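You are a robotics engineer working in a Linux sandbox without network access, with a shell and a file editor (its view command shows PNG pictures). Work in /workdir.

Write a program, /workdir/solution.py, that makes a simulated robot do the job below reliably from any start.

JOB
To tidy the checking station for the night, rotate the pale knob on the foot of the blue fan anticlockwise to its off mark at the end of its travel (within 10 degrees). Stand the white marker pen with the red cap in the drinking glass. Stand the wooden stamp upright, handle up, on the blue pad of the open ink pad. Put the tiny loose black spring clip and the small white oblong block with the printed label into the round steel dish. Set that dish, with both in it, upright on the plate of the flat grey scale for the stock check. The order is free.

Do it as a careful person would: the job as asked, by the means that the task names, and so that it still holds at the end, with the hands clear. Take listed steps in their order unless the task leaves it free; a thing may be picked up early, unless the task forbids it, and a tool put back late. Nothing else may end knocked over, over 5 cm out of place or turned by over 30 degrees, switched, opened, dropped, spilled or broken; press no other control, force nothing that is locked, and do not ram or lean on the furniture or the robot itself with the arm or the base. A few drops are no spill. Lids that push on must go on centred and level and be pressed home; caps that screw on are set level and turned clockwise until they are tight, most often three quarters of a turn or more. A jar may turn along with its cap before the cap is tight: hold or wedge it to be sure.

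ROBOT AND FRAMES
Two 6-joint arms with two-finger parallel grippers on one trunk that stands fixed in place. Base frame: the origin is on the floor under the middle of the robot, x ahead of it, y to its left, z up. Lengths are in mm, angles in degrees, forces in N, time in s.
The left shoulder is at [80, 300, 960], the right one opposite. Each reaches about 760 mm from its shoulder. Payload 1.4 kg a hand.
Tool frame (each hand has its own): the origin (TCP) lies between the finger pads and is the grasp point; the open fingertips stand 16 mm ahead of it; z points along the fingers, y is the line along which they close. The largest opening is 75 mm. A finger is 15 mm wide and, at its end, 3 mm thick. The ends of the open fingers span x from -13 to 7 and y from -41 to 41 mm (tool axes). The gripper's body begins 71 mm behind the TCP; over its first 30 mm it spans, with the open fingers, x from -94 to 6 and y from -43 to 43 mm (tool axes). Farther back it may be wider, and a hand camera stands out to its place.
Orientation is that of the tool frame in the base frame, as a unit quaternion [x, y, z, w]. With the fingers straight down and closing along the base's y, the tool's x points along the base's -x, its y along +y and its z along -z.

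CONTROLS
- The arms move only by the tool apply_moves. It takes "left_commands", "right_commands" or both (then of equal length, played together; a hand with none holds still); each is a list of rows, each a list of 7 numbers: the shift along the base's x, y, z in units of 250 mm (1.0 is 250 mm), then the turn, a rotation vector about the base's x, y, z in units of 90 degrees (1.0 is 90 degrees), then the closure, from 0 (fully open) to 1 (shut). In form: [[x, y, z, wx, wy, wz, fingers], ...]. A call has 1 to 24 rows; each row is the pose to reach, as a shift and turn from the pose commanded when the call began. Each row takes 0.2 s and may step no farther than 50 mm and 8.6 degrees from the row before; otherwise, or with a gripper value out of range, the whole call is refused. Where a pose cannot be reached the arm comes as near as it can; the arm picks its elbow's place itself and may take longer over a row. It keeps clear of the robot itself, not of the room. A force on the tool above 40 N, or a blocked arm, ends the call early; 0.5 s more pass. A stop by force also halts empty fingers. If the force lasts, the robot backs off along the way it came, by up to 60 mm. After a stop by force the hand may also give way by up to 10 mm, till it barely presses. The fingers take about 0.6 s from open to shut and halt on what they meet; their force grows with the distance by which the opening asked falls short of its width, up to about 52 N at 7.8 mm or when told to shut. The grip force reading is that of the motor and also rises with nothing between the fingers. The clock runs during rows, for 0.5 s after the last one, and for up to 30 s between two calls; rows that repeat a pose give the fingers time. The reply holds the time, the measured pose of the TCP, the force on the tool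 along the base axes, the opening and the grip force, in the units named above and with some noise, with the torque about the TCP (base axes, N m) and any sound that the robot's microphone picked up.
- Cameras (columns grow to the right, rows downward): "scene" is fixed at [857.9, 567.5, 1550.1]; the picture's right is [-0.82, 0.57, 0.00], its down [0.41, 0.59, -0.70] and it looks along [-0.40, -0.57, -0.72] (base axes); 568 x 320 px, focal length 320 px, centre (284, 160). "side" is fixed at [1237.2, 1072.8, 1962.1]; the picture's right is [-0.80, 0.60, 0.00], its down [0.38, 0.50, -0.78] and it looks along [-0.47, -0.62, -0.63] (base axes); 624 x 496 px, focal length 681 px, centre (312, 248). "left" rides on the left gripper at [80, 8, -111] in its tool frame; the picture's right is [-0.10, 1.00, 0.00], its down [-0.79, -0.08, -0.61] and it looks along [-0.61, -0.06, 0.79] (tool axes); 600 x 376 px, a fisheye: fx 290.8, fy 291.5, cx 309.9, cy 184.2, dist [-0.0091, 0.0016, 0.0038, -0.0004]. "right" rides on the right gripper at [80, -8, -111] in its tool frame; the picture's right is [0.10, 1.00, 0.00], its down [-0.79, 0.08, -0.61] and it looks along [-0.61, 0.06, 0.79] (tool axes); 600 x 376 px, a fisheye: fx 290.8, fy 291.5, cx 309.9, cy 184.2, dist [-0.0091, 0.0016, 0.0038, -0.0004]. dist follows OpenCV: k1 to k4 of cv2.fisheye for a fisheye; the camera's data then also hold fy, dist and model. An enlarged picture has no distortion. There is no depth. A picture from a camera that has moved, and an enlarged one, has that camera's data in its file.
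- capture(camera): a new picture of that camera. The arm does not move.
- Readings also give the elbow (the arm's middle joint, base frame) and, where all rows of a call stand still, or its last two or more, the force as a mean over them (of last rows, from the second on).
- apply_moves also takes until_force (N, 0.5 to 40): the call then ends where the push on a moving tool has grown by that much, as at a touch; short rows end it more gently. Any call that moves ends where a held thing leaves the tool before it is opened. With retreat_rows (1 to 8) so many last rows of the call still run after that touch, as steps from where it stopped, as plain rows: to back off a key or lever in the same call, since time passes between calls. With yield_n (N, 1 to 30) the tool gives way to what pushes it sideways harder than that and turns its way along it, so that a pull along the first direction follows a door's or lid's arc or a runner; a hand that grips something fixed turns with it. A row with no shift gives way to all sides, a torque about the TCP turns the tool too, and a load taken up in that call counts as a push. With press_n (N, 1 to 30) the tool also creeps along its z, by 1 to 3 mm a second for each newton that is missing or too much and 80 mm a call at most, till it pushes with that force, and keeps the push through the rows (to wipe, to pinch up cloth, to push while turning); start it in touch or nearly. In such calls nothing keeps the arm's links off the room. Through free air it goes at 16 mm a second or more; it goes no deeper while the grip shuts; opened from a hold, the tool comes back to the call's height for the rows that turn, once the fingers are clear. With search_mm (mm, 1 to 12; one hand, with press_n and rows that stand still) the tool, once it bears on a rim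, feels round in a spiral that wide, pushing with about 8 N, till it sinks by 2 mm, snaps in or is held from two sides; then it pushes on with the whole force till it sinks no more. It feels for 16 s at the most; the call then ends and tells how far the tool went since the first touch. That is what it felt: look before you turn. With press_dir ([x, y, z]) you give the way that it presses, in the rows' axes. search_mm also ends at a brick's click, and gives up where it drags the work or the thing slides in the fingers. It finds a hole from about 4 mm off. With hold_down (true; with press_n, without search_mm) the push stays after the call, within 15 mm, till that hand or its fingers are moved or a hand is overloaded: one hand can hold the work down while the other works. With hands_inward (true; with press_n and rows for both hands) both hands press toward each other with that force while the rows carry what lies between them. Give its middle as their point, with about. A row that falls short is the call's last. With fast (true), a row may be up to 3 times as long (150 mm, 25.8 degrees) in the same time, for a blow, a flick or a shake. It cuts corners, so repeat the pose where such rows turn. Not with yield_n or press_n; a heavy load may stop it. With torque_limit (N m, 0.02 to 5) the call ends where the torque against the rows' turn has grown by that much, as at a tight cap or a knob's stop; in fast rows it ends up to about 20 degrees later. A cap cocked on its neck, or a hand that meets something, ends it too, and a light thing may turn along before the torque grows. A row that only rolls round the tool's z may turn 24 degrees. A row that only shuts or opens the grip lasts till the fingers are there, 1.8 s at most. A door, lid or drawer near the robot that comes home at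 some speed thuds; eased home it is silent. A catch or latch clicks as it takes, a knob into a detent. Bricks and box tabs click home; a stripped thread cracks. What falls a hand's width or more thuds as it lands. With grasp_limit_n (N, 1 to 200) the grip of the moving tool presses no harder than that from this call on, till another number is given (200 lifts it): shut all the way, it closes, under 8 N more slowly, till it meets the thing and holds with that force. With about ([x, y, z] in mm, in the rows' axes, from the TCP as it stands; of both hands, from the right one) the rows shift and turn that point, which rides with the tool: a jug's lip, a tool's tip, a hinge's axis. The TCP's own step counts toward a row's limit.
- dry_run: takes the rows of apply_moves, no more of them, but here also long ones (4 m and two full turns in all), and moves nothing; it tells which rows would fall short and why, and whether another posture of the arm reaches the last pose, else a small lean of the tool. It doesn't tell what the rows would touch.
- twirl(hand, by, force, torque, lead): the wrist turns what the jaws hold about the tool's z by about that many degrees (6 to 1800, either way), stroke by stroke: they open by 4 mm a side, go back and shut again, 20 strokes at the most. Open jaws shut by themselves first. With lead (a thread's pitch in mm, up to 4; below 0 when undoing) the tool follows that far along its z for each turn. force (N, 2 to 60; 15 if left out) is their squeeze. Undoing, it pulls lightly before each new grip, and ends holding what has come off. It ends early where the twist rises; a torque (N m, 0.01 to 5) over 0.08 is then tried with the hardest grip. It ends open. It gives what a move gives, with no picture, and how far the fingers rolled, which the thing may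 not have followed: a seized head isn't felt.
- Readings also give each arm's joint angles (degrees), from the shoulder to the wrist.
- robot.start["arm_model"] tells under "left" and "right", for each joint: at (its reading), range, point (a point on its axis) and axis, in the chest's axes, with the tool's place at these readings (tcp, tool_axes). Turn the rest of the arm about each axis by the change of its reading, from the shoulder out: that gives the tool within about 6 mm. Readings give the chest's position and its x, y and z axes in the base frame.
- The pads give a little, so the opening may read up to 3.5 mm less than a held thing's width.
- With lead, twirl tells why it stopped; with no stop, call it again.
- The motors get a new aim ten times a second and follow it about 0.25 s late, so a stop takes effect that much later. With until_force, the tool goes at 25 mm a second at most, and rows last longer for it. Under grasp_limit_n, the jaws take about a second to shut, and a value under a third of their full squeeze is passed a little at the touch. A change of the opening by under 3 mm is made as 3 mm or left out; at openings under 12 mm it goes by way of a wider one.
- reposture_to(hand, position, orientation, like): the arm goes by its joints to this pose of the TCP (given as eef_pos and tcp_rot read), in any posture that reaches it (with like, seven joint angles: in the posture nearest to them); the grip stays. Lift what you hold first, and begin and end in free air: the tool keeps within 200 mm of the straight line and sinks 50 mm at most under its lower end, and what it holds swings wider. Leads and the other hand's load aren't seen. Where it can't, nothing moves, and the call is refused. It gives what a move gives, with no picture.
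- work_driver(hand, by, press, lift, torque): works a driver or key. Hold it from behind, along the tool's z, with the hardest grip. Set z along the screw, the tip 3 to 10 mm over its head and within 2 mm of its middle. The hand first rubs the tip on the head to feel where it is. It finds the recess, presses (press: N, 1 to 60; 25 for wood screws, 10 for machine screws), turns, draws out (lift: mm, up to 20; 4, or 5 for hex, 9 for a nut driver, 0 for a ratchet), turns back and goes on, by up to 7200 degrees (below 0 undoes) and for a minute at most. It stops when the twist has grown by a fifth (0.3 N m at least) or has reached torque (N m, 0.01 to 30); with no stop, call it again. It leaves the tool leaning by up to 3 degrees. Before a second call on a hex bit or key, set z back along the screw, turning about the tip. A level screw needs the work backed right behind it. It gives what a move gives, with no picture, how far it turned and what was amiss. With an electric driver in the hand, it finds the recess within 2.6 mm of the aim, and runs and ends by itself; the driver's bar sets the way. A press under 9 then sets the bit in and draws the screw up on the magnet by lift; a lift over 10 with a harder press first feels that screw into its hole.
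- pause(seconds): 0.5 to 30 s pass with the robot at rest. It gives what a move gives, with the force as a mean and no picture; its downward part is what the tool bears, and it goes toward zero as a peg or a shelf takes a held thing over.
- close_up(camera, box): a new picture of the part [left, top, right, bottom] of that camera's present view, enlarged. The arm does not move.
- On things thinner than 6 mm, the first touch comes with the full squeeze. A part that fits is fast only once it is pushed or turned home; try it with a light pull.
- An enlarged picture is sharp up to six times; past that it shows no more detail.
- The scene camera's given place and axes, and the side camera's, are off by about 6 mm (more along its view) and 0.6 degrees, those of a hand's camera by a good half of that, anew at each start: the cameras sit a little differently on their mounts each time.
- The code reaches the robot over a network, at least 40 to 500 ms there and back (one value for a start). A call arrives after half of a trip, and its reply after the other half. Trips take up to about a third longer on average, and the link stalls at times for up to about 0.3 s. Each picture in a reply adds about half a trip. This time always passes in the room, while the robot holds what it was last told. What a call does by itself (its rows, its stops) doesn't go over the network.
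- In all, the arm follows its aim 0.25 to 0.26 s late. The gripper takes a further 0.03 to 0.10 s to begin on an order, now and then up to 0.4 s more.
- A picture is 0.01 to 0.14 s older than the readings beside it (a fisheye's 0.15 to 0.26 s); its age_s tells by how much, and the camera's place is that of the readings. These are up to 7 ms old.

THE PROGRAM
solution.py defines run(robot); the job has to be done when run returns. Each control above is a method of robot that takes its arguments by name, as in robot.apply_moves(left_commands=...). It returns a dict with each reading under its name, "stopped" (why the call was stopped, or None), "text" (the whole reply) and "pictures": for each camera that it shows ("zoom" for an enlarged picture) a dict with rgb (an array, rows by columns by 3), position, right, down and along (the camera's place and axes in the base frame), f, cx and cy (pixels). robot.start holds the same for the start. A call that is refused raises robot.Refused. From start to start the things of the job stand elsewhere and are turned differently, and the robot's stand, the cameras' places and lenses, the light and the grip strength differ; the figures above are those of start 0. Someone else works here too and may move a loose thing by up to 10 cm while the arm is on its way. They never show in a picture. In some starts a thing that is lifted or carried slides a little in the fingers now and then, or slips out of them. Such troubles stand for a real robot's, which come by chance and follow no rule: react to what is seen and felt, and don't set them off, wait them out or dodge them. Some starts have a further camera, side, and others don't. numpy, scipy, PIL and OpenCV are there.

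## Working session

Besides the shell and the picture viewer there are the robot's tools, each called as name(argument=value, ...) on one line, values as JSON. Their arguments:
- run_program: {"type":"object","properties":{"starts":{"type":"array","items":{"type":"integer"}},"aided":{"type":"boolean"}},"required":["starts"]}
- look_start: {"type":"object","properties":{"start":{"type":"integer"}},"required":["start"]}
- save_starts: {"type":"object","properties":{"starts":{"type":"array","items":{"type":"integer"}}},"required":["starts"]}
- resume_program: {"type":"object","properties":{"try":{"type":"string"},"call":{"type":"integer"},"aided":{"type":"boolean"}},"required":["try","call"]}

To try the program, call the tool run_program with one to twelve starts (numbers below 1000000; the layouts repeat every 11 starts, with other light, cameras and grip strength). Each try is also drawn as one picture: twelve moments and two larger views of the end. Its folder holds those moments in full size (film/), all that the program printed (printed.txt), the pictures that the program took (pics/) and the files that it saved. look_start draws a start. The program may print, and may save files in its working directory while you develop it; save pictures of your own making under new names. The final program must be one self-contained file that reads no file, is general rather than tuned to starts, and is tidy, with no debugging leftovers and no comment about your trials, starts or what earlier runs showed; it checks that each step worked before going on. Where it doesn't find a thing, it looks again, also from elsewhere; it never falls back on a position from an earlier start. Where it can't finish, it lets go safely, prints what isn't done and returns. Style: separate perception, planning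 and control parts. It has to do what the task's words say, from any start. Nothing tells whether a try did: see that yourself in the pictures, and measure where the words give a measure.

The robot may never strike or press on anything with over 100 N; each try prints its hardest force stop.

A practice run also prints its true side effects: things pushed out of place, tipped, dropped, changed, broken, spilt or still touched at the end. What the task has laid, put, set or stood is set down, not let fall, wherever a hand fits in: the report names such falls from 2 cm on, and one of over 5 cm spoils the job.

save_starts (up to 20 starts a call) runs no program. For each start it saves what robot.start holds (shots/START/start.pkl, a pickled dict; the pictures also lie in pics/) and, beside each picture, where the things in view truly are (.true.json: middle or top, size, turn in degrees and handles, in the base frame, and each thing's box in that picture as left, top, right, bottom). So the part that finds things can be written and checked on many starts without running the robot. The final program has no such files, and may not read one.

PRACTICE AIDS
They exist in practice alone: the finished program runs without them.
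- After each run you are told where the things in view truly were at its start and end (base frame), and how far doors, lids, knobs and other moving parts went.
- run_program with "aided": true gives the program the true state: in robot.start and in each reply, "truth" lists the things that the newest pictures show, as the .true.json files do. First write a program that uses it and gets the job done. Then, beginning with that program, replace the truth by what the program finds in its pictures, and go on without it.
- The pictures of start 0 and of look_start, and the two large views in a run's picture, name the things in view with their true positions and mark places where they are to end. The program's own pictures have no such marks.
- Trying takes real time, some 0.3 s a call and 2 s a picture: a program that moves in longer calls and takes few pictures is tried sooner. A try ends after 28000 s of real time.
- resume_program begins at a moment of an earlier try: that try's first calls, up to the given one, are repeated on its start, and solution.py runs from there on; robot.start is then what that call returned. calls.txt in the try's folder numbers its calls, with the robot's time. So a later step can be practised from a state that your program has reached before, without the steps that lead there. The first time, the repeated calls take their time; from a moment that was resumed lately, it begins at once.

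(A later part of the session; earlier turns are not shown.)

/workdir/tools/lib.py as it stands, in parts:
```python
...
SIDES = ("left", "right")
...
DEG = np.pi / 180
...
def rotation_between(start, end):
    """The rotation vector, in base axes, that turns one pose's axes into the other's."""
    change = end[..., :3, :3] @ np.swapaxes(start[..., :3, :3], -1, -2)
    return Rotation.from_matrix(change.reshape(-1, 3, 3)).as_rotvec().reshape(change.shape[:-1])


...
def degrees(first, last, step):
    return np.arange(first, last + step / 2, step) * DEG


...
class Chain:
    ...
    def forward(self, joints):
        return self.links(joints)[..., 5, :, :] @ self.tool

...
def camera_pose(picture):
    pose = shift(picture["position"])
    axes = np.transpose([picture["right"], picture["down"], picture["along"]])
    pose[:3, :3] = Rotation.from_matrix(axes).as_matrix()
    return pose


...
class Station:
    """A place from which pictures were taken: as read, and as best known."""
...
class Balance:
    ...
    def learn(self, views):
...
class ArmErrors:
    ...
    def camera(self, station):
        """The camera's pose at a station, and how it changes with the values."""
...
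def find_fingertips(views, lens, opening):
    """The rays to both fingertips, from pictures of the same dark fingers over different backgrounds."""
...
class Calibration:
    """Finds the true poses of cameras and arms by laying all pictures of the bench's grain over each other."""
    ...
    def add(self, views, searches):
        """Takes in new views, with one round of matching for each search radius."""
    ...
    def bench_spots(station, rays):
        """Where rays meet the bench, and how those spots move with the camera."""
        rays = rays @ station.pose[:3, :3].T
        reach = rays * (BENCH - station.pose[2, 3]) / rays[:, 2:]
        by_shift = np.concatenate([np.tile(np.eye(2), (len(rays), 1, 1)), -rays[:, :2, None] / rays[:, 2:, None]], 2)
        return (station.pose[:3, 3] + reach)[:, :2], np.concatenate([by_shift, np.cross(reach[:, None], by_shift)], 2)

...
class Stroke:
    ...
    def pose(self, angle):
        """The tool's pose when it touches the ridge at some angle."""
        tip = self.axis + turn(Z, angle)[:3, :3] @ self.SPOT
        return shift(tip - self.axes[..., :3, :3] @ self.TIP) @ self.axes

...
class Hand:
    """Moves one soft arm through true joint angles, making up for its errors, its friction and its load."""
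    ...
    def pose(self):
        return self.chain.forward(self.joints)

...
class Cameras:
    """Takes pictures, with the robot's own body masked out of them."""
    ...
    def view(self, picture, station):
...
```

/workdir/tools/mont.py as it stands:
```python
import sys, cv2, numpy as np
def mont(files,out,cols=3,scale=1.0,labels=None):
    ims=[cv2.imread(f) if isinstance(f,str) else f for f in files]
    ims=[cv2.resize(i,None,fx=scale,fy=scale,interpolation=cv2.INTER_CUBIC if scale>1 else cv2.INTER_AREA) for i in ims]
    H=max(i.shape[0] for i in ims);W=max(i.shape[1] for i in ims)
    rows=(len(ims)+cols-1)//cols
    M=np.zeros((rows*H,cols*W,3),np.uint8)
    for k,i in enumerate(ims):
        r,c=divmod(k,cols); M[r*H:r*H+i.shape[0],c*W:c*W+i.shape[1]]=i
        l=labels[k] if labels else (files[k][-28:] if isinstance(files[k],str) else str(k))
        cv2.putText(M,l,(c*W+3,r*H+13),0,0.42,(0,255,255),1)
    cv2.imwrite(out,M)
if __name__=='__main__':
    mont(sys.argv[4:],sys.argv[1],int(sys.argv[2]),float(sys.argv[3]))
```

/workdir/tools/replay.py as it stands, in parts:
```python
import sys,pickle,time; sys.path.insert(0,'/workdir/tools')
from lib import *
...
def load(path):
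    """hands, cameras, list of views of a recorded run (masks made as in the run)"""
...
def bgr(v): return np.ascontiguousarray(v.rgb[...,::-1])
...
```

```bash
cd /workdir && cat >> tools/replay.py <<'EOF'

def replay_run(path, upto=10**9):
    """yields (call number, hands, cameras, view) for each picture of a traced run; the last capture at a pose only"""
    import glob, json, os
    w=sorted(glob.glob(path+'/world_*.pkl'))
    start=pickle.load(open(path+'/start.pkl','rb')) if os.path.exists(path+'/start.pkl') else pickle.load(open(w[0],'rb'))[0]
    def pic(f):
        d=json.load(open(f)); d['rgb']=cv2.imread(f[:-4]+'png')[...,::-1]; return d
    for c in start['pictures']: start['pictures'][c]=pic(f'{path}/pics/000_{c}.json')
    class R: pass
    r=R(); r.start=start; hands={s:Hand(r,s) for s in SIDES}; cams=Cameras(r,hands)
    files=[f for f in sorted(glob.glob(path+'/pics/*.json'),key=lambda f:int(os.path.basename(f).split('_')[0])) if '/000_' not in f]
    calls=[l.split()[-1] for l in open(path+'/calls.txt') if l.split()[-1] in ('apply_moves','pause','capture','close_up','reposture_to')]
    sends={d['n']:d for d in pickle.load(open(path+'/sends.pkl','rb'))}; last=None
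    for n,name in enumerate(calls,1):
        if n>upto: break
        if n in sends:
            d=sends[n]; h=hands[d['side']]; h.drift=np.clip(h.drift+(d['after']-h.read_joints)/(0.15*DEG),-1,1); h.read_joints=d['after']; h.read_pose=h.nominal.forward(d['after'])
        if name=='capture':
            f=files.pop(0); s=f[:-5].split('_')[-1]
            if calls[n:n+2]==['pause','capture']: continue
            h=hands[s]; p=pic(f); st=Station(camera_pose(p),None,s,h.read_joints,h.drift); st.pose=h.errors.camera(st)[0]; last=st
            yield n,hands,cams,cams.view(p,st)
        elif name=='close_up':
            p=pic(files.pop(0)); st=cams.overview.station if p['position'][2]>1400 else last
            v=cams.view(p,st); v.zoom=True; yield n,hands,cams,v
def support(C,station):
    count=0
    for views,rays in C.ties.items():
        if station in (views[0].station,views[1].station):
            here,there=(C.bench_spots(v.station,r)[0] for v,r in zip(views,rays)); count+=np.sum(np.linalg.norm(here-there,axis=-1)<1.0)
    return count
def replay_survey(gen):
    views=[]
    for n,hands,cams,v in gen:
        views.append(v)
        if len(views)==18: break
    for s,h in hands.items(): h.errors.sightings=find_fingertips([v for v in views if v.station.side==s],h.lens,75)
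    C=Calibration({s:h.errors for s,h in hands.items()}); C.add(views,(40,12,4))
    for s,b in cams.balances.items(): b.learn([v for v in views if v.station.side==s])
    return hands,cams,C,views
EOF
cat > /tmp/r1.py <<'EOF'
import sys; sys.path.insert(0,'/workdir/tools')
from replay import *
gen=replay_run(sys.argv[1],int(sys.argv[2])); hands,cams,C,views=replay_survey(gen)
print([support(C,s) for s in C.stations],[len(h.errors.sightings) for h in hands.values()])
e=hands['right'].errors; print(np.degrees(e.values[:18]).reshape(3,6),e.values[18:21],np.degrees(e.values[21:24]))
ims=[]
for n,_,_,v in gen:
    if not hasattr(v,'zoom'):
        b=v.station.pose.copy(); t0=time.time(); C.add([v],eval(sys.argv[3])); print(n,v.station.side,(v.station.pose-b)[:3,3],np.degrees(rotation_between(b,v.station.pose)),support(C,v.station),'seen',C.grains[v][1].sum(),f"{time.time()-t0:.1f}s")
        ims.append(bgr(v))
cv2.imwrite('/tmp/m.png',np.hstack(ims[:2]))
print(np.degrees(e.values[:18]).reshape(3,6),e.values[18:21],np.degrees(e.values[21:24]))
EOF
export OMP_NUM_THREADS=1; python /tmp/r1.py runs/016_start110 90 "(6,3)" & python /tmp/r1.py runs/016_start110 90 "(16,6,3)" > /tmp/o2; wait; cat /tmp/o2
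```

```text
[np.int64(466), np.int64(668), np.int64(439), np.int64(610), np.int64(548), np.int64(122), np.int64(160), np.int64(262), np.int64(469), np.int64(247), np.int64(2289)] [2, 2]
[[-1.18  1.49 -0.64 -1.7  -1.58 -2.84]
 [ 0.    0.07  0.04  0.12  0.1   0.12]
 [-0.14  0.   -0.01  0.02 -0.04 -0.02]] [  4.54   1.96 -16.09] [ 0.19 -1.59  1.91]
60 right [-0.8  -1.82  0.53] [ 0.06 -0.03 -0.14] 0 seen 16459 0.4s
69 right [0.01 0.01 0.01] [ 0.  0. -0.] 0 seen 15027 0.5s
78 right [ 0.    0.04 -0.19] [-0.01  0.02  0.01] 64 seen 16344 0.5s
87 right [-0.02  0.04 -0.11] [-0.    0.01  0.  ] 75 seen 15212 0.5s
[[-1.28  1.26 -0.32 -1.74 -1.58 -2.79]
 [ 0.    0.07  0.05  0.09  0.11  0.12]
 [-0.15  0.   -0.01  0.02 -0.05 -0.03]] [  4.63   1.93 -16.62] [ 0.17 -1.61  1.9 ]
[np.int64(466), np.int64(668), np.int64(439), np.int64(610), np.int64(548), np.int64(122), np.int64(160), np.int64(262), np.int64(469), np.int64(247), np.int64(2289)] [2, 2]
[[-1.18  1.49 -0.64 -1.7  -1.58 -2.84]
 [ 0.    0.07  0.04  0.12  0.1   0.12]
 [-0.14  0.   -0.01  0.02 -0.04 -0.02]] [  4.54   1.96 -16.09] [ 0.19 -1.59  1.91]
60 right [-0.8  -1.82  0.53] [ 0.06 -0.03 -0.14] 0 seen 15866 0.7s
69 right [ 3.59 -7.91  4.74] [-0.28 -0.19 -0.14] 33 seen 15189 0.8s
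78 right [0.13 2.85 0.86] [ 0.42 -0.51  0.05] 90 seen 16170 0.9s
87 right [ 0.4  -1.68 -1.76] [-0.19  0.05  0.17] 206 seen 15516 1.0s
[[-1.95  0.62  0.57 -1.22 -2.04 -3.58]
 [ 0.    0.    0.03 -0.07  0.1   0.14]
 [-0.18 -0.01  0.   -0.02 -0.03 -0.07]] [  5.02   1.97 -12.92] [ 0.34 -1.9   2.12]
```

View /tmp/m.png

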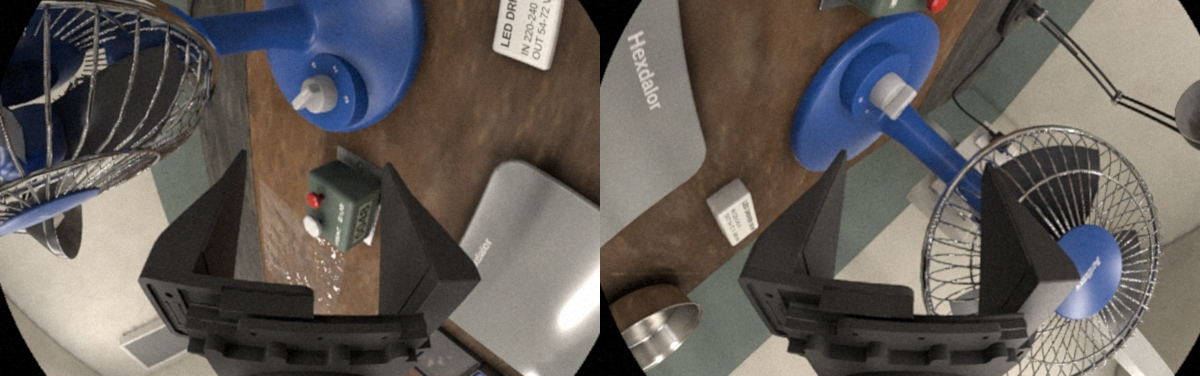

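```bash
cd /workdir && wc -l src/*.py && cat build.py && cat src/e_control.py
```

```text
   252 src/a_geometry.py
   375 src/b_cameras.py
   567 src/c_things.py
   367 src/d_planning.py
   247 src/e_control.py
   361 src/f_job.py
  2169 total
"""build.py [dev file ...]: writes lib.py (all sources) and solution.py (sources plus dev hooks, if any)."""
import glob, sys
text = "\n\n".join(open(f).read().strip("\n") + "\n" for f in sorted(glob.glob("/workdir/src/*.py")))
open("/workdir/tools/lib.py", "w").write(text)
if sys.argv[1:] != ["lib"]:
    for name in sys.argv[1:]:
        text += "\n\n" + open(f"/workdir/dev/{name}.py").read()
    open("/workdir/solution.py", "w").write(text)
compile(text, "solution.py", "exec")
# ======================================================================================================
# Control
# ======================================================================================================

class Hand:
    """Moves one soft arm through true joint angles, making up for its errors, its friction and its load."""

    FRICTION = np.radians([0.2, 0.15, 0.09, 0.2, 0.28, 0.28])
    GEAR_LOSS = np.radians([0.058, 0.058, 0.058, 0.14, 0.14, 0.14])
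    STIFFNESS = np.array([80.0, 80.0, 80.0, 10.0, 10.0, 10.0])
    JOINT_STEP = np.radians([7, 7, 8, 8, 8, 9])

    def __init__(self, robot, side):
        self.robot, self.side = robot, side
        self.nominal = Chain(robot.start["arm_model"][side], np.array(robot.start["chest position"]))
        self.drift, self.read_joints = np.zeros(6), None
        self.take(robot.start)
        self.lens = inverse(self.read_pose) @ camera_pose(robot.start["pictures"][side])
        self.errors = ArmErrors(self.nominal, self.lens)
        self.chain = self.errors.chain
        self.body = Body(self.chain, self.lens)
        self.command = self.read_pose
        self.closure = 0.0
        self.force = np.zeros(3)
        self.grasp = None
        self.way_out = None
        self.stopped = False

    def take(self, reply):
        self.read_pose = shift(reply[self.side + "_eef_pos"])
        self.read_pose[:3, :3] = Rotation.from_quat(reply[self.side + "_tcp_rot"]).as_matrix()
        joints = self.nominal.solve(self.read_pose)[0]
        if self.read_joints is not None:
            self.drift = np.clip(self.drift + (joints - self.read_joints) / (0.15 * DEG), -1, 1)
        self.read_joints = joints
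        self.opening = reply[self.side + "_width"]

    @property
    def joints(self):
        return self.read_joints + self.errors.deviation(self.read_joints, self.drift)

    @property
    def pose(self):
        return self.chain.forward(self.joints)

    @property
    def load(self):
        return self.grasp.load if self.grasp else None

    def solve(self, poses):
        """True joint angles for tool poses, and the room to the limits, which hold for the angles as read."""
        joints, room = self.chain.solve(poses)
        read = joints - self.errors.deviation(self.chain.SQUARE, 0.0)
        limits = self.chain.limits
        to_limits = np.minimum(read - limits[:, 0], limits[:, 1] - read).min(-1)
        return joints, np.minimum(np.minimum(room + 2 * DEG, to_limits), (read[..., 2] - 24 * DEG) / 2)

    def leads(self, joints):
        """How much farther the joints have to be aimed: to exert the tool's force, and to overcome friction."""
        point = apply(self.chain.forward(joints), (self.load.middle if self.load else Stroke.TIP)[None])[..., 0, :]
        work, weight = self.force @ self.chain.jacobian(joints, point)[..., :3, :] / 1000, self.nominal.weight(joints)
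        return (work - 0.015 * weight) / self.STIFFNESS, self.FRICTION + self.GEAR_LOSS * np.abs(work - weight)

    def send(self, aims, closures=None, **options):
        """Plays rows that aim the motors at the given joint angles."""
        poses = self.nominal.forward(np.clip(aims, self.chain.limits[:, 0] + 0.5 * DEG, self.chain.limits[:, 1] - 0.5 * DEG))
        closures = np.full(len(poses), self.closure) if closures is None else closures
        rows, last = [], self.command
        for pose, closure in zip(poses, closures):
            size = max(np.linalg.norm(pose[:3, 3] - last[:3, 3]) / 48, np.linalg.norm(rotation_between(last, pose)) / (8.3 * DEG))
            rows.extend((step, closure) for step in between(last, pose, np.linspace(0, 1, int(size) + 2)[1:]))
            last = pose
        for first in range(0, len(rows), 24):
            part = rows[first:first + 24]
            commands = [[*map(float, (pose[:3, 3] - self.command[:3, 3]) / 250),
                         *map(float, rotation_between(self.command, pose) / (np.pi / 2)), float(closure)]
                        for pose, closure in part]
            reply = self.robot.apply_moves(**{self.side + "_commands": commands}, **options)
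            self.take(reply)
            self.command, self.closure = part[-1]
            if reply["stopped"]:
                self.command, self.stopped = self.read_pose, True
                raise Trouble(f"the {self.side} arm was stopped ({reply['stopped']})")

    def paced(self, path, speed):
        """The rows of a way through joint angles that starts and ends gently and keeps under a speed (mm a row)."""
        poses = self.chain.forward(path)
        lengths = np.max([np.linalg.norm(np.diff(poses[:, :3, 3], axis=0), axis=-1) / speed,
                          np.linalg.norm(rotation_between(poses[:-1], poses[1:]), axis=-1) / (min(speed / 4, 8) * DEG),
                          np.abs(np.diff(path, axis=0) / self.JOINT_STEP).max(-1)], 0)
        marks = np.r_[0, np.cumsum(lengths + 1e-9)]
        count = int(marks[-1]) + 4
        pace = np.minimum(np.minimum(np.arange(1, count + 1) / 2, np.arange(count, 0, -1) / 5), 1)
        along = np.cumsum(pace) / pace.sum() * marks[-1]
        return np.transpose([np.interp(along, marks, column) for column in path.T])

    def follow(self, path, speed=40.0, opening=None, rest=1):
        """Goes through a row of true joint angles, from where the arm is; the fingers move on the way."""
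        rows = self.paced(np.vstack([self.joints, path]), speed)
        drift, drifts = self.drift, []
        for step in np.diff(np.vstack([self.joints, rows]), axis=0):
            drift = np.clip(drift + step / (0.1 * DEG), -1, 1)
            drifts.append(drift)
        load, friction = self.leads(rows)
        aims = rows - self.errors.deviation(rows, np.array(drifts)) + load + friction * drifts
        if opening is not None:
            self.closure = 1 - opening / FULL_OPENING
        self.send(np.vstack([aims] + [aims[-1]] * rest))
        self.drift = drift

    def line(self, target, speed=20.0, **options):
        """Goes straight to a tool pose."""
        joints, room = self.solve(between(self.pose, target, np.linspace(0, 1, 13)[1:]))
        if room.min() < -3 * DEG:
            raise Trouble(f"the {self.side} arm cannot reach that far")
        self.follow(joints, speed, **options)

    def settle(self, target, tolerance=1.2, tries=4):
        """Nudges the joints that friction has left short of a tool pose. Returns the distance that remains."""
        goal = self.solve(target)[0]
        load, friction = self.leads(goal)
        for _ in range(tries):
            if np.linalg.norm(self.pose[:3, 3] - target[:3, 3]) < tolerance:
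                break
            levers = np.linalg.norm(self.chain.jacobian(goal, target[:3, 3])[:3], axis=0)
            short = goal - self.joints
            way = np.sign(short) * (np.abs(short) * levers > 0.35 * tolerance)
            lead = self.nominal.solve(self.command)[0] - self.read_joints - load
            lead = np.where(way != 0, short + way * np.maximum(0.8 * friction, way * lead), 0.6 * lead)
            self.send(np.tile(self.read_joints + load + lead, (2, 1)))
        return np.linalg.norm(self.pose[:3, 3] - target[:3, 3])

    def lower(self, target, deepest):
        """Goes down toward a pose and past it, until the tool or its load rests. Returns the height left over it."""
        height = self.pose[2, 3] - target[2, 3]
        while height > -deepest:
            height = max(height - 20, 8) if height > 9 else height - 6
            aim, before = moved(target, height * Z), self.pose[2, 3]
            if height < 0:
                self.force = np.zeros(3)
            self.line(aim, 8)
            lag = self.pose[2, 3] - aim[2, 3]
            if lag > 12 or (lag > 6 and before - self.pose[2, 3] < 1.5):
                break
            if height == 8 and lag < 5:
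                self.settle(aim, 2, 3)
        return self.pose[2, 3] - target[2, 3]

    def relax(self):
        """Stops pushing, where the arm is."""
        self.force = np.zeros(3)
        self.send(np.tile(self.read_joints, (2, 1)))

    def wait(self):
        self.take(self.robot.pause(seconds=0.5))

    def resume(self):
        """After a stop, gives the motors a known aim again: where the arm is."""
        if self.stopped:
            reply = self.robot.pause(seconds=0.5)
            self.take(reply)
            self.command, self.stopped = self.read_pose, False
            self.take(self.robot.reposture_to(hand=self.side, position=reply[self.side + "_eef_pos"],
                                              orientation=reply[self.side + "_tcp_rot"],
                                              like=reply[self.side + "_joint angles"]))

    def fingers(self, opening, force=None, steps=1):
        """Opens or shuts the fingers with the arm at rest."""
        closure = 1 - opening / FULL_OPENING
        closures = np.r_[np.linspace(1 - self.opening / FULL_OPENING, closure, steps + 1)[1:], closure]
        options = {"grasp_limit_n": force} if force else {}
        self.send(np.tile(self.nominal.solve(self.command)[0], (len(closures), 1)), closures.clip(0, 1), **options)

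    def holds(self, width):
        """Whether the shut fingers have something of about a width between them."""
        return max(width - 7, 0.9) < self.opening < width + 6


class Cameras:
    """Takes pictures, with the robot's own body masked out of them."""

    def __init__(self, robot, hands):
        self.robot, self.hands = robot, hands
        self.balances = {side: Balance() for side in (None, *SIDES)}
        read = camera_pose(robot.start["pictures"]["scene"])
        self.overview = self.view(robot.start["pictures"]["scene"], Station(read, read.copy()))

    def view(self, picture, station):
        view = View(picture, station, self.balances[station.side])
        for hand in self.hands.values():
            own = view.station.side == hand.side
            tool = view.station.pose @ inverse(hand.errors.mount()) if own else hand.pose
            hulls = [apply(tool, np.vstack(pair)) for slices in gripper_slices(hand.opening) for pair in zip(slices, slices[1:])]
            view.hide_hulls(hulls, (1.5 if hand.errors.sightings else 5) if own else 8)
            if not own:
                view.hide_balls(*hand.body.bulk(hand.joints))
        return view

    def from_hand(self, hand):
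        for _ in range(3):
            picture = self.robot.capture(camera=hand.side)["pictures"][hand.side]
            if np.linalg.norm(picture["position"] - (hand.read_pose @ hand.lens)[:3, 3]) < 0.7:
                break
            hand.wait()
        station = Station(camera_pose(picture), None, hand.side, hand.read_joints, hand.drift)
        station.pose = hand.errors.camera(station)[0]
        return self.view(picture, station)

    def enlarged(self, view, points):
        """A new, enlarged picture of the part of a view that holds some points, in a list that is empty if none does."""
        pixels = view.project(points)
        low, high = np.clip([pixels.min(0), pixels.max(0)], 0, view.size).round().astype(int)
        if np.min(high - low) < 16:
            return []
        reply = self.robot.close_up(camera=view.station.side or "scene", box=[*map(int, low), *map(int, high)])
        return [self.view(reply["pictures"]["zoom"], view.station)]


def push_round(hand, stroke):
    """Pushes the knob's ridge along its arc to its stop, and sets the fingertip on anew whenever it strays."""
    angle, trim = stroke.start, np.zeros(3)
    for _ in range(5):
        behind = moved(stroke.drawn_back(stroke.pose(angle - 25 * DEG), 8), trim)
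        hand.line(behind, 8)
        hand.settle(behind)
        angle, astray = push_on(hand, stroke, angle, trim)
        hand.force = np.zeros(3)
        if astray is None:
            break
        trim = 0.5 * trim - 0.35 * astray
    hand.line(stroke.drawn_back(hand.pose, 30), 8)


def push_on(hand, stroke, angle, trim):
    """Pushes harder as long as the ridge stays put. Returns the angle reached, and any way the fingertip strayed."""
    at, push = angle - 35 * DEG, 0.0
    for _ in range(25):
        hand.force = push * stroke.push(at)
        hand.line(moved(stroke.pose(at + 18 * DEG), trim), 3)
        before, at = at, stroke.angle(hand.pose)
        astray = (hand.pose - stroke.pose(at))[:3, 3]
        if np.abs(astray).max() > 5.8:
            return angle, astray
        angle, push = max(angle, at), push + 1.2 if at < before + 6 * DEG else 0.6 * push
        if push > (4.5 if at > stroke.end - 8 * DEG else 10) or at > stroke.end + 15 * DEG:
            break
    return angle, None
```

```bash
cd /workdir && cat src/f_job.py
```

```text
# ======================================================================================================
# The job
# ======================================================================================================

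STEPS = {KNOB: "turn the fan's knob to its off mark", DISH: "set the dish on the scale",
         CLIP: "put the clip in the dish", BLOCK: "put the block in the dish",
         STAMP: "stand the stamp on the ink pad", PEN: "stand the pen in the glass"}

# Places of the left hand, high over the bench, with its yaw, pitch and roll in degrees. The right hand mirrors them.
FIRST_TOUR = ((400, 300, 930, 0, -4, 0), (470, 380, 980, 0, 12, 50), (480, 240, 1000, -10, 30, 0),
              (450, 130, 970, 10, 12, -60), (400, 100, 960, -60, 20, 0))
SECOND_TOUR = ((330, 360, 960, 20, 0, 30), (540, 330, 990, 0, 35, -30), (520, 120, 990, -25, 25, 30),
               (340, 170, 950, -30, 0, 0))


def around(point, size):
    return box_corners(point - size, point + size)


class Job:
    """Surveys the bench, does the steps one by one, and goes over them until a look finds all of them done."""

    PASSES, ATTEMPTS, TOURS = 4, 4, 4

    def __init__(self, robot):
        self.hands = {side: Hand(robot, side) for side in SIDES}
        self.cameras = Cameras(robot, self.hands)
        self.calibration = Calibration({side: hand.errors for side, hand in self.hands.items()})
        self.workplace = Workplace()
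        self.things = self.workplace.things
        self.undone = dict.fromkeys(STEPS, "it was not begun")
        self.tours_left = self.TOURS
        self.handled = False

    # ---- Moving about ---------------------------------------------------------------------------------

    def obstacles(self, hand):
        carried = [hand.load.kind, *self.workplace.contents(hand.load.kind)] if hand.load else []
        return Obstacles(self.workplace.others(*carried), self.workplace.clutter)

    def go(self, hand, pose, opening=None):
        """Takes a hand to a pose, once the other one is out of the way."""
        for other in self.hands.values():
            if other is not hand:
                self.fly(other, rest_pose(other))
        self.travel(hand, pose, opening)

    def travel(self, hand, pose, opening=None):
        legs = plan_route(hand, pose, self.obstacles(hand), max(hand.opening, opening or 0), hand.load)
        for leg in legs:
            hand.follow(leg, 25 if hand.load else 42, opening, rest=int(leg is legs[-1]))

    def fly(self, hand, pose):
        """Takes an empty hand to a pose high over the bench."""
        if np.linalg.norm((hand.pose - pose)[:3, 3]) < 30:
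            return
        if self.workplace.clutter:
            self.travel(hand, pose, FULL_OPENING)
        else:
            hand.follow(swing(hand, hand.pose, pose, False)[0], 45)

    def park(self):
        for hand in self.hands.values():
            self.fly(hand, rest_pose(hand))

    # ---- Looking --------------------------------------------------------------------------------------

    def tour(self, stops):
        """Pictures of the whole bench: from both hands, high over it, and from the scene camera."""
        views = []
        self.park()
        for hand, outward in zip(self.hands.values(), (1, -1)):
            for x, y, z, yaw, pitch, roll in stops:
                axes = tool_axes(outward * yaw * DEG, pitch * DEG, outward * roll * DEG)
                self.fly(hand, shift([x, outward * y, z]) @ axes)
                views.append(self.cameras.from_hand(hand))
            self.park()
        for x, y in itertools.product((400, 640), (-330, -90, 150, 390)):
            views += self.from_afar(np.array([x, y, BENCH + 20]), 130)
        return views

    def from_afar(self, point, reach):
        return self.cameras.enlarged(self.cameras.overview, around(point, np.array([reach, reach, min(reach, 40)])))

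    def survey(self):
        """Learns the errors of arms and cameras, and finds the things."""
        views = self.tour(FIRST_TOUR)
        for side, hand in self.hands.items():
            own = [view for view in views if view.station.side == side]
            hand.errors.sightings = find_fingertips(own, hand.lens, hand.opening)
        self.calibration.add(views, (40, 12, 4))
        for side, balance in self.cameras.balances.items():
            balance.learn([view for view in views if view.station.side == side])
        self.workplace.survey(views)
        if self.workplace.missing:
            views = self.survey_again(views)
        self.workplace.clutter = Clutter(views, self.things.values())

    def survey_again(self, earlier=()):
        self.tours_left -= 1
        views = self.tour((FIRST_TOUR, SECOND_TOUR)[self.tours_left % 2])
        self.calibration.add(views, (12, 4))
        views += earlier
        self.workplace.survey(views)
        return views

    def require(self, *kinds):
        """Makes sure that the places of some things are known."""
        if self.workplace.missing.intersection(kinds) and self.tours_left:
            self.survey_again()
        for kind in kinds:
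            if kind in self.workplace.missing:
                raise Trouble(f"the {kind.name} is nowhere to be seen")

    def glance(self, hand, thing):
        """New pictures from a hand where it is: a whole one, and an enlarged one of a thing."""
        view = self.cameras.from_hand(hand)
        self.calibration.add([view], (6, 3))
        return [view, *self.cameras.enlarged(view, around(thing.middle, thing.kind.radius + 12))]

    def look_at(self, hand, thing, earlier=()):
        """Pictures of a thing from near by, and not from the places of earlier ones."""
        obstacles, places = self.obstacles(hand), [view.place for view in earlier]
        for looker in sorted(self.hands.values(), key=lambda other: other is not hand):
            pose = plan_look(looker, thing, obstacles, places)
            if pose is not None:
                self.go(looker, pose, FULL_OPENING)
                return self.glance(looker, thing)
        raise Trouble(f"there is no place to look at the {thing.kind.name} from")

    def nearest_hand(self, thing):
        return min(self.hands.values(), key=lambda hand: np.linalg.norm(thing.middle - hand.chain.points[0]))

    def locate(self, hand, kind):
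        """Finds out from near by where a thing is now: where it was, or somewhere around there."""
        for _ in range(2):
            views = self.look_at(hand, self.things[kind])
            thing = self.workplace.match(kind, views)
            if thing.quality < 0.75:
                views += self.look_at(hand, self.things[kind], views)
                thing = self.workplace.match(kind, views)
            if self.workplace.accept(thing):
                return
            if not self.workplace.search_near(kind, views + self.from_afar(self.things[kind].middle, 150)):
                break
        self.workplace.missing.add(kind)
        raise Trouble(f"the {kind.name} is not where it was")

    # ---- The knob -------------------------------------------------------------------------------------

    def switch_off_fan(self):
        self.require(FAN)
        hand, seat = self.nearest_hand(self.things[FAN]), Thing(KNOB, self.things[FAN].pose @ KNOB_SEAT)
        for pushes_left in (3, 2, 1, 0):
            views = self.look_at(hand, seat)
            views += self.look_at(hand, seat, views)
            knob, setting = read_knob(self.things[FAN], views)
            self.things[FAN].pose = moved(self.things[FAN].pose, knob.place - seat.place)
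            seat.pose = self.things[FAN].pose @ KNOB_SEAT
            if abs(setting) < 5 * DEG:
                return
            if pushes_left:
                self.push_knob(hand, knob, setting)
        raise Trouble(f"the knob stays {setting / DEG:.0f} degrees from the mark")

    def push_knob(self, hand, knob, setting):
        stroke, cost = plan_stroke(hand, knob, setting, self.obstacles(hand))
        if cost == np.inf:
            raise Trouble("the knob is out of reach")
        self.handled = True
        self.go(hand, stroke.standby(), 0.0)
        views = best_views(knob, self.glance(hand, knob))
        across = 3 * np.array([np.r_[unit(np.cross(knob.middle - hand.pose[:3, 3], Z)), 0, 0, 0], np.r_[Z, 0, 0, 0]])
        stroke.axis = fit(knob, views, (), (5, 3, 2), across).place
        hand.way_out = stroke.standby()
        push_round(hand, stroke)
        hand.way_out = None

    # ---- Moving things --------------------------------------------------------------------------------

    def bring_home(self, kind):
        """Takes a thing to where it belongs, unless it is there, and looks whether it is there in the end."""
        self.require(kind, HOMES[kind])
        hand = self.nearest_hand(self.things[kind])
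        if not self.workplace.is_placed(kind):
            hand = self.plan_transfer(kind, self.hands.values())[0]
            self.locate(hand, HOMES[kind])
            self.locate(hand, kind)
        if not self.workplace.is_placed(kind):
            hand, grasp = self.plan_transfer(kind, self.hands.values(), hand)
            self.handled = True
            self.pick_up(hand, grasp)
            self.deliver(hand)
        self.locate(hand, kind)
        if not self.workplace.is_placed(kind):
            raise Trouble(f"the {kind.name} is not in its place")

    def plan_transfer(self, kind, hands, favoured=None):
        thing, home = self.things[kind], self.things[HOMES[kind]]
        plans = [(hand, *plan_transfer(hand, thing, home, self.obstacles(hand))) for hand in hands]
        hand, grasp, _ = min(plans, key=lambda plan: plan[2] - 0.7 * (plan[0] is favoured))
        if grasp is None:
            self.locate(self.nearest_hand(thing), kind)
            raise Trouble(f"there is no way to bring the {kind.name} to the {home.kind.name}")
        return hand, grasp

    def pick_up(self, hand, grasp):
        kind, handling = grasp.load.kind, HANDLING[grasp.load.kind]
        self.go(hand, moved(grasp.pose, grasp.approach), grasp.opening)
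        hand.way_out = hand.pose
        for share in (0.4, 0):
            self.aim(hand, grasp)
            hand.line(moved(grasp.pose, share * grasp.approach), 12 if share else 7)
            miss = hand.settle(moved(grasp.pose, share * grasp.approach))
        if miss > 5:
            raise Trouble(f"the fingers do not get round the {kind.name}")
        grasp.load.pose = moved(grasp.load.pose, (inverse(hand.pose) @ grasp.pose)[:3, 3] * (1, 0, 1))
        hand.grasp = grasp
        hand.fingers(0.0, handling.force)
        if not hand.holds(grasp.width):
            hand.grasp = None
            hand.fingers(grasp.opening)
            raise Trouble(f"the fingers missed the {kind.name}")
        hand.force, hand.way_out = handling.weight * Z, None
        lifted = moved(grasp.pose, 30 * Z + 0.4 * grasp.approach * (1, 1, 0))
        hand.line(lifted, 10)
        hand.settle(lifted, 3)
        self.check_load(hand)

    def aim(self, hand, grasp):
        """Corrects a grasp by a look from where the hand is."""
        before = self.things[grasp.load.kind]
        thing = fit(before, best_views(before, self.glance(hand, before)), self.workplace.others(before.kind))
        if self.workplace.accept(thing):
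            grasp.pose, grasp.origin = thing.pose @ inverse(before.pose) @ grasp.pose, thing.pose
        elif thing.exposure > 0.6:
            raise Trouble(f"the {thing.kind.name} is no longer where it was")

    def check_load(self, hand):
        """Feels and looks whether a hand still holds its load, and notes how that sits in the fingers."""
        load = hand.load
        if not hand.holds(hand.grasp.width):
            raise Trouble(f"the {load.kind.name} has slipped")
        if load.kind is not CLIP:
            held = Thing(load.kind, hand.pose @ load.pose)
            views = self.glance(hand, held) + self.from_afar(held.middle, load.kind.radius + 30)
            seen = fit_load(load, views[0].station.pose @ inverse(hand.errors.mount()), views)
            if seen.quality > 0.5:
                hand.grasp.load = seen

    def deliver(self, hand):
        """Carries a load over its home, checks both once more from there, and sets it down."""
        release = self.plan_release(hand)
        for _ in range(4):
            self.go(hand, moved(release.pose, release.approach))
            self.check_load(hand)
            self.check_home(hand)
            earlier, release = release, self.plan_release(hand, release)
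            if pose_gap(earlier.pose, release.pose) < 40 and self.set_down(hand, release):
                return
        raise Trouble(f"the {hand.load.kind.name} does not come to rest in its place")

    def check_home(self, hand):
        kind = HOMES[hand.load.kind]
        views = self.glance(hand, self.things[kind]) + self.from_afar(self.things[kind].middle, 150)
        held = Thing(hand.load.kind, hand.pose @ hand.load.pose)
        self.workplace.note(held)
        home = self.workplace.match(kind, views)
        if not self.workplace.accept(home) and home.exposure > 0.8 and home.quality < 0.6 * kind.proof:
            raise Trouble(f"the {kind.name} is not where the {held.kind.name} was to go")

    def plan_release(self, hand, earlier=None):
        home = self.things[HOMES[hand.load.kind]]
        release = plan_release(hand, hand.grasp, home, self.obstacles(hand), earlier)
        if release is None:
            raise Trouble(f"there is no way to set the {hand.load.kind.name} down")
        return release

    def set_down(self, hand, release, anyway=False):
        """Lowers a load until it rests. Lets go of it if that is at about the right height, and says whether."""
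        above, grasp = moved(release.pose, release.approach), hand.grasp
        hand.line(above, 15)
        hand.settle(above, 2)
        hand.way_out = above
        rests = -22 < hand.lower(release.pose, 45 if anyway else 32) < 18 or anyway
        if rests:
            hand.relax()
            self.workplace.note(Thing(grasp.load.kind, release.pose @ grasp.load.pose))
            hand.grasp = None
            hand.fingers(grasp.width + RELEASE_PLAY, steps=3)
            above = moved(release.pose, 45 * unit(Z - 0.5 * release.pose[:3, 2]))
        else:
            hand.force = HANDLING[grasp.load.kind].weight * Z
        hand.line(above, 10)
        hand.way_out = None
        return rests

    def recover(self, hand):
        """After trouble: draws a hand clear, and puts back what it still holds."""
        hand.resume()
        grasp, way_out, hand.way_out = hand.grasp, hand.way_out, None
        if grasp and hand.opening < 0.9:
            carried = (hand.pose @ grasp.load.pose - grasp.origin)[:3, 3]
            self.workplace.note(Thing(grasp.load.kind, moved(grasp.origin, carried * (1, 1, 0))))
            hand.grasp = None
        hand.force = HANDLING[grasp.load.kind].weight * Z if hand.grasp else np.zeros(3)
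        if way_out is not None:
            hand.line(way_out, 10)
        if hand.grasp:
            back = Release(grasp.origin @ inverse(hand.load.pose), 25 * Z, 0.0)
            self.travel(hand, moved(back.pose, back.approach))
            self.set_down(hand, back, anyway=True)

    # ---- The whole ------------------------------------------------------------------------------------

    def attempt(self, step):
        try:
            for hand in self.hands.values():
                self.recover(hand)
            if step is KNOB:
                self.switch_off_fan()
            else:
                self.bring_home(step)
        except Exception as trouble:
            self.undone[step] = str(trouble)
            return False
        self.undone.pop(step, None)
        return True

    def work(self):
        self.survey()
        for _ in range(self.PASSES):
            self.handled = False
            steps = list(STEPS)
            if clip_goes_first(self.hands.values(), self.workplace):
                steps.insert(steps.index(DISH), CLIP)
            for step in steps:
                for _ in range(self.ATTEMPTS):
                    if self.attempt(step):
                        break
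            if not self.handled:
                break

    def finish(self):
        """Leaves both hands empty and clear of the bench, and tells what is not done."""
        for hand in self.hands.values():
            for _ in range(2):
                    self.recover(hand)
                    self.fly(hand, rest_pose(hand))
        for step, reason in self.undone.items():
            print(f"Not done: {STEPS[step]} ({reason}).")


def run(robot):
    job = Job(robot)
    try:
        job.work()
    except Exception as trouble:
        print(f"The work was broken off: {trouble}.")
    job.finish()
```

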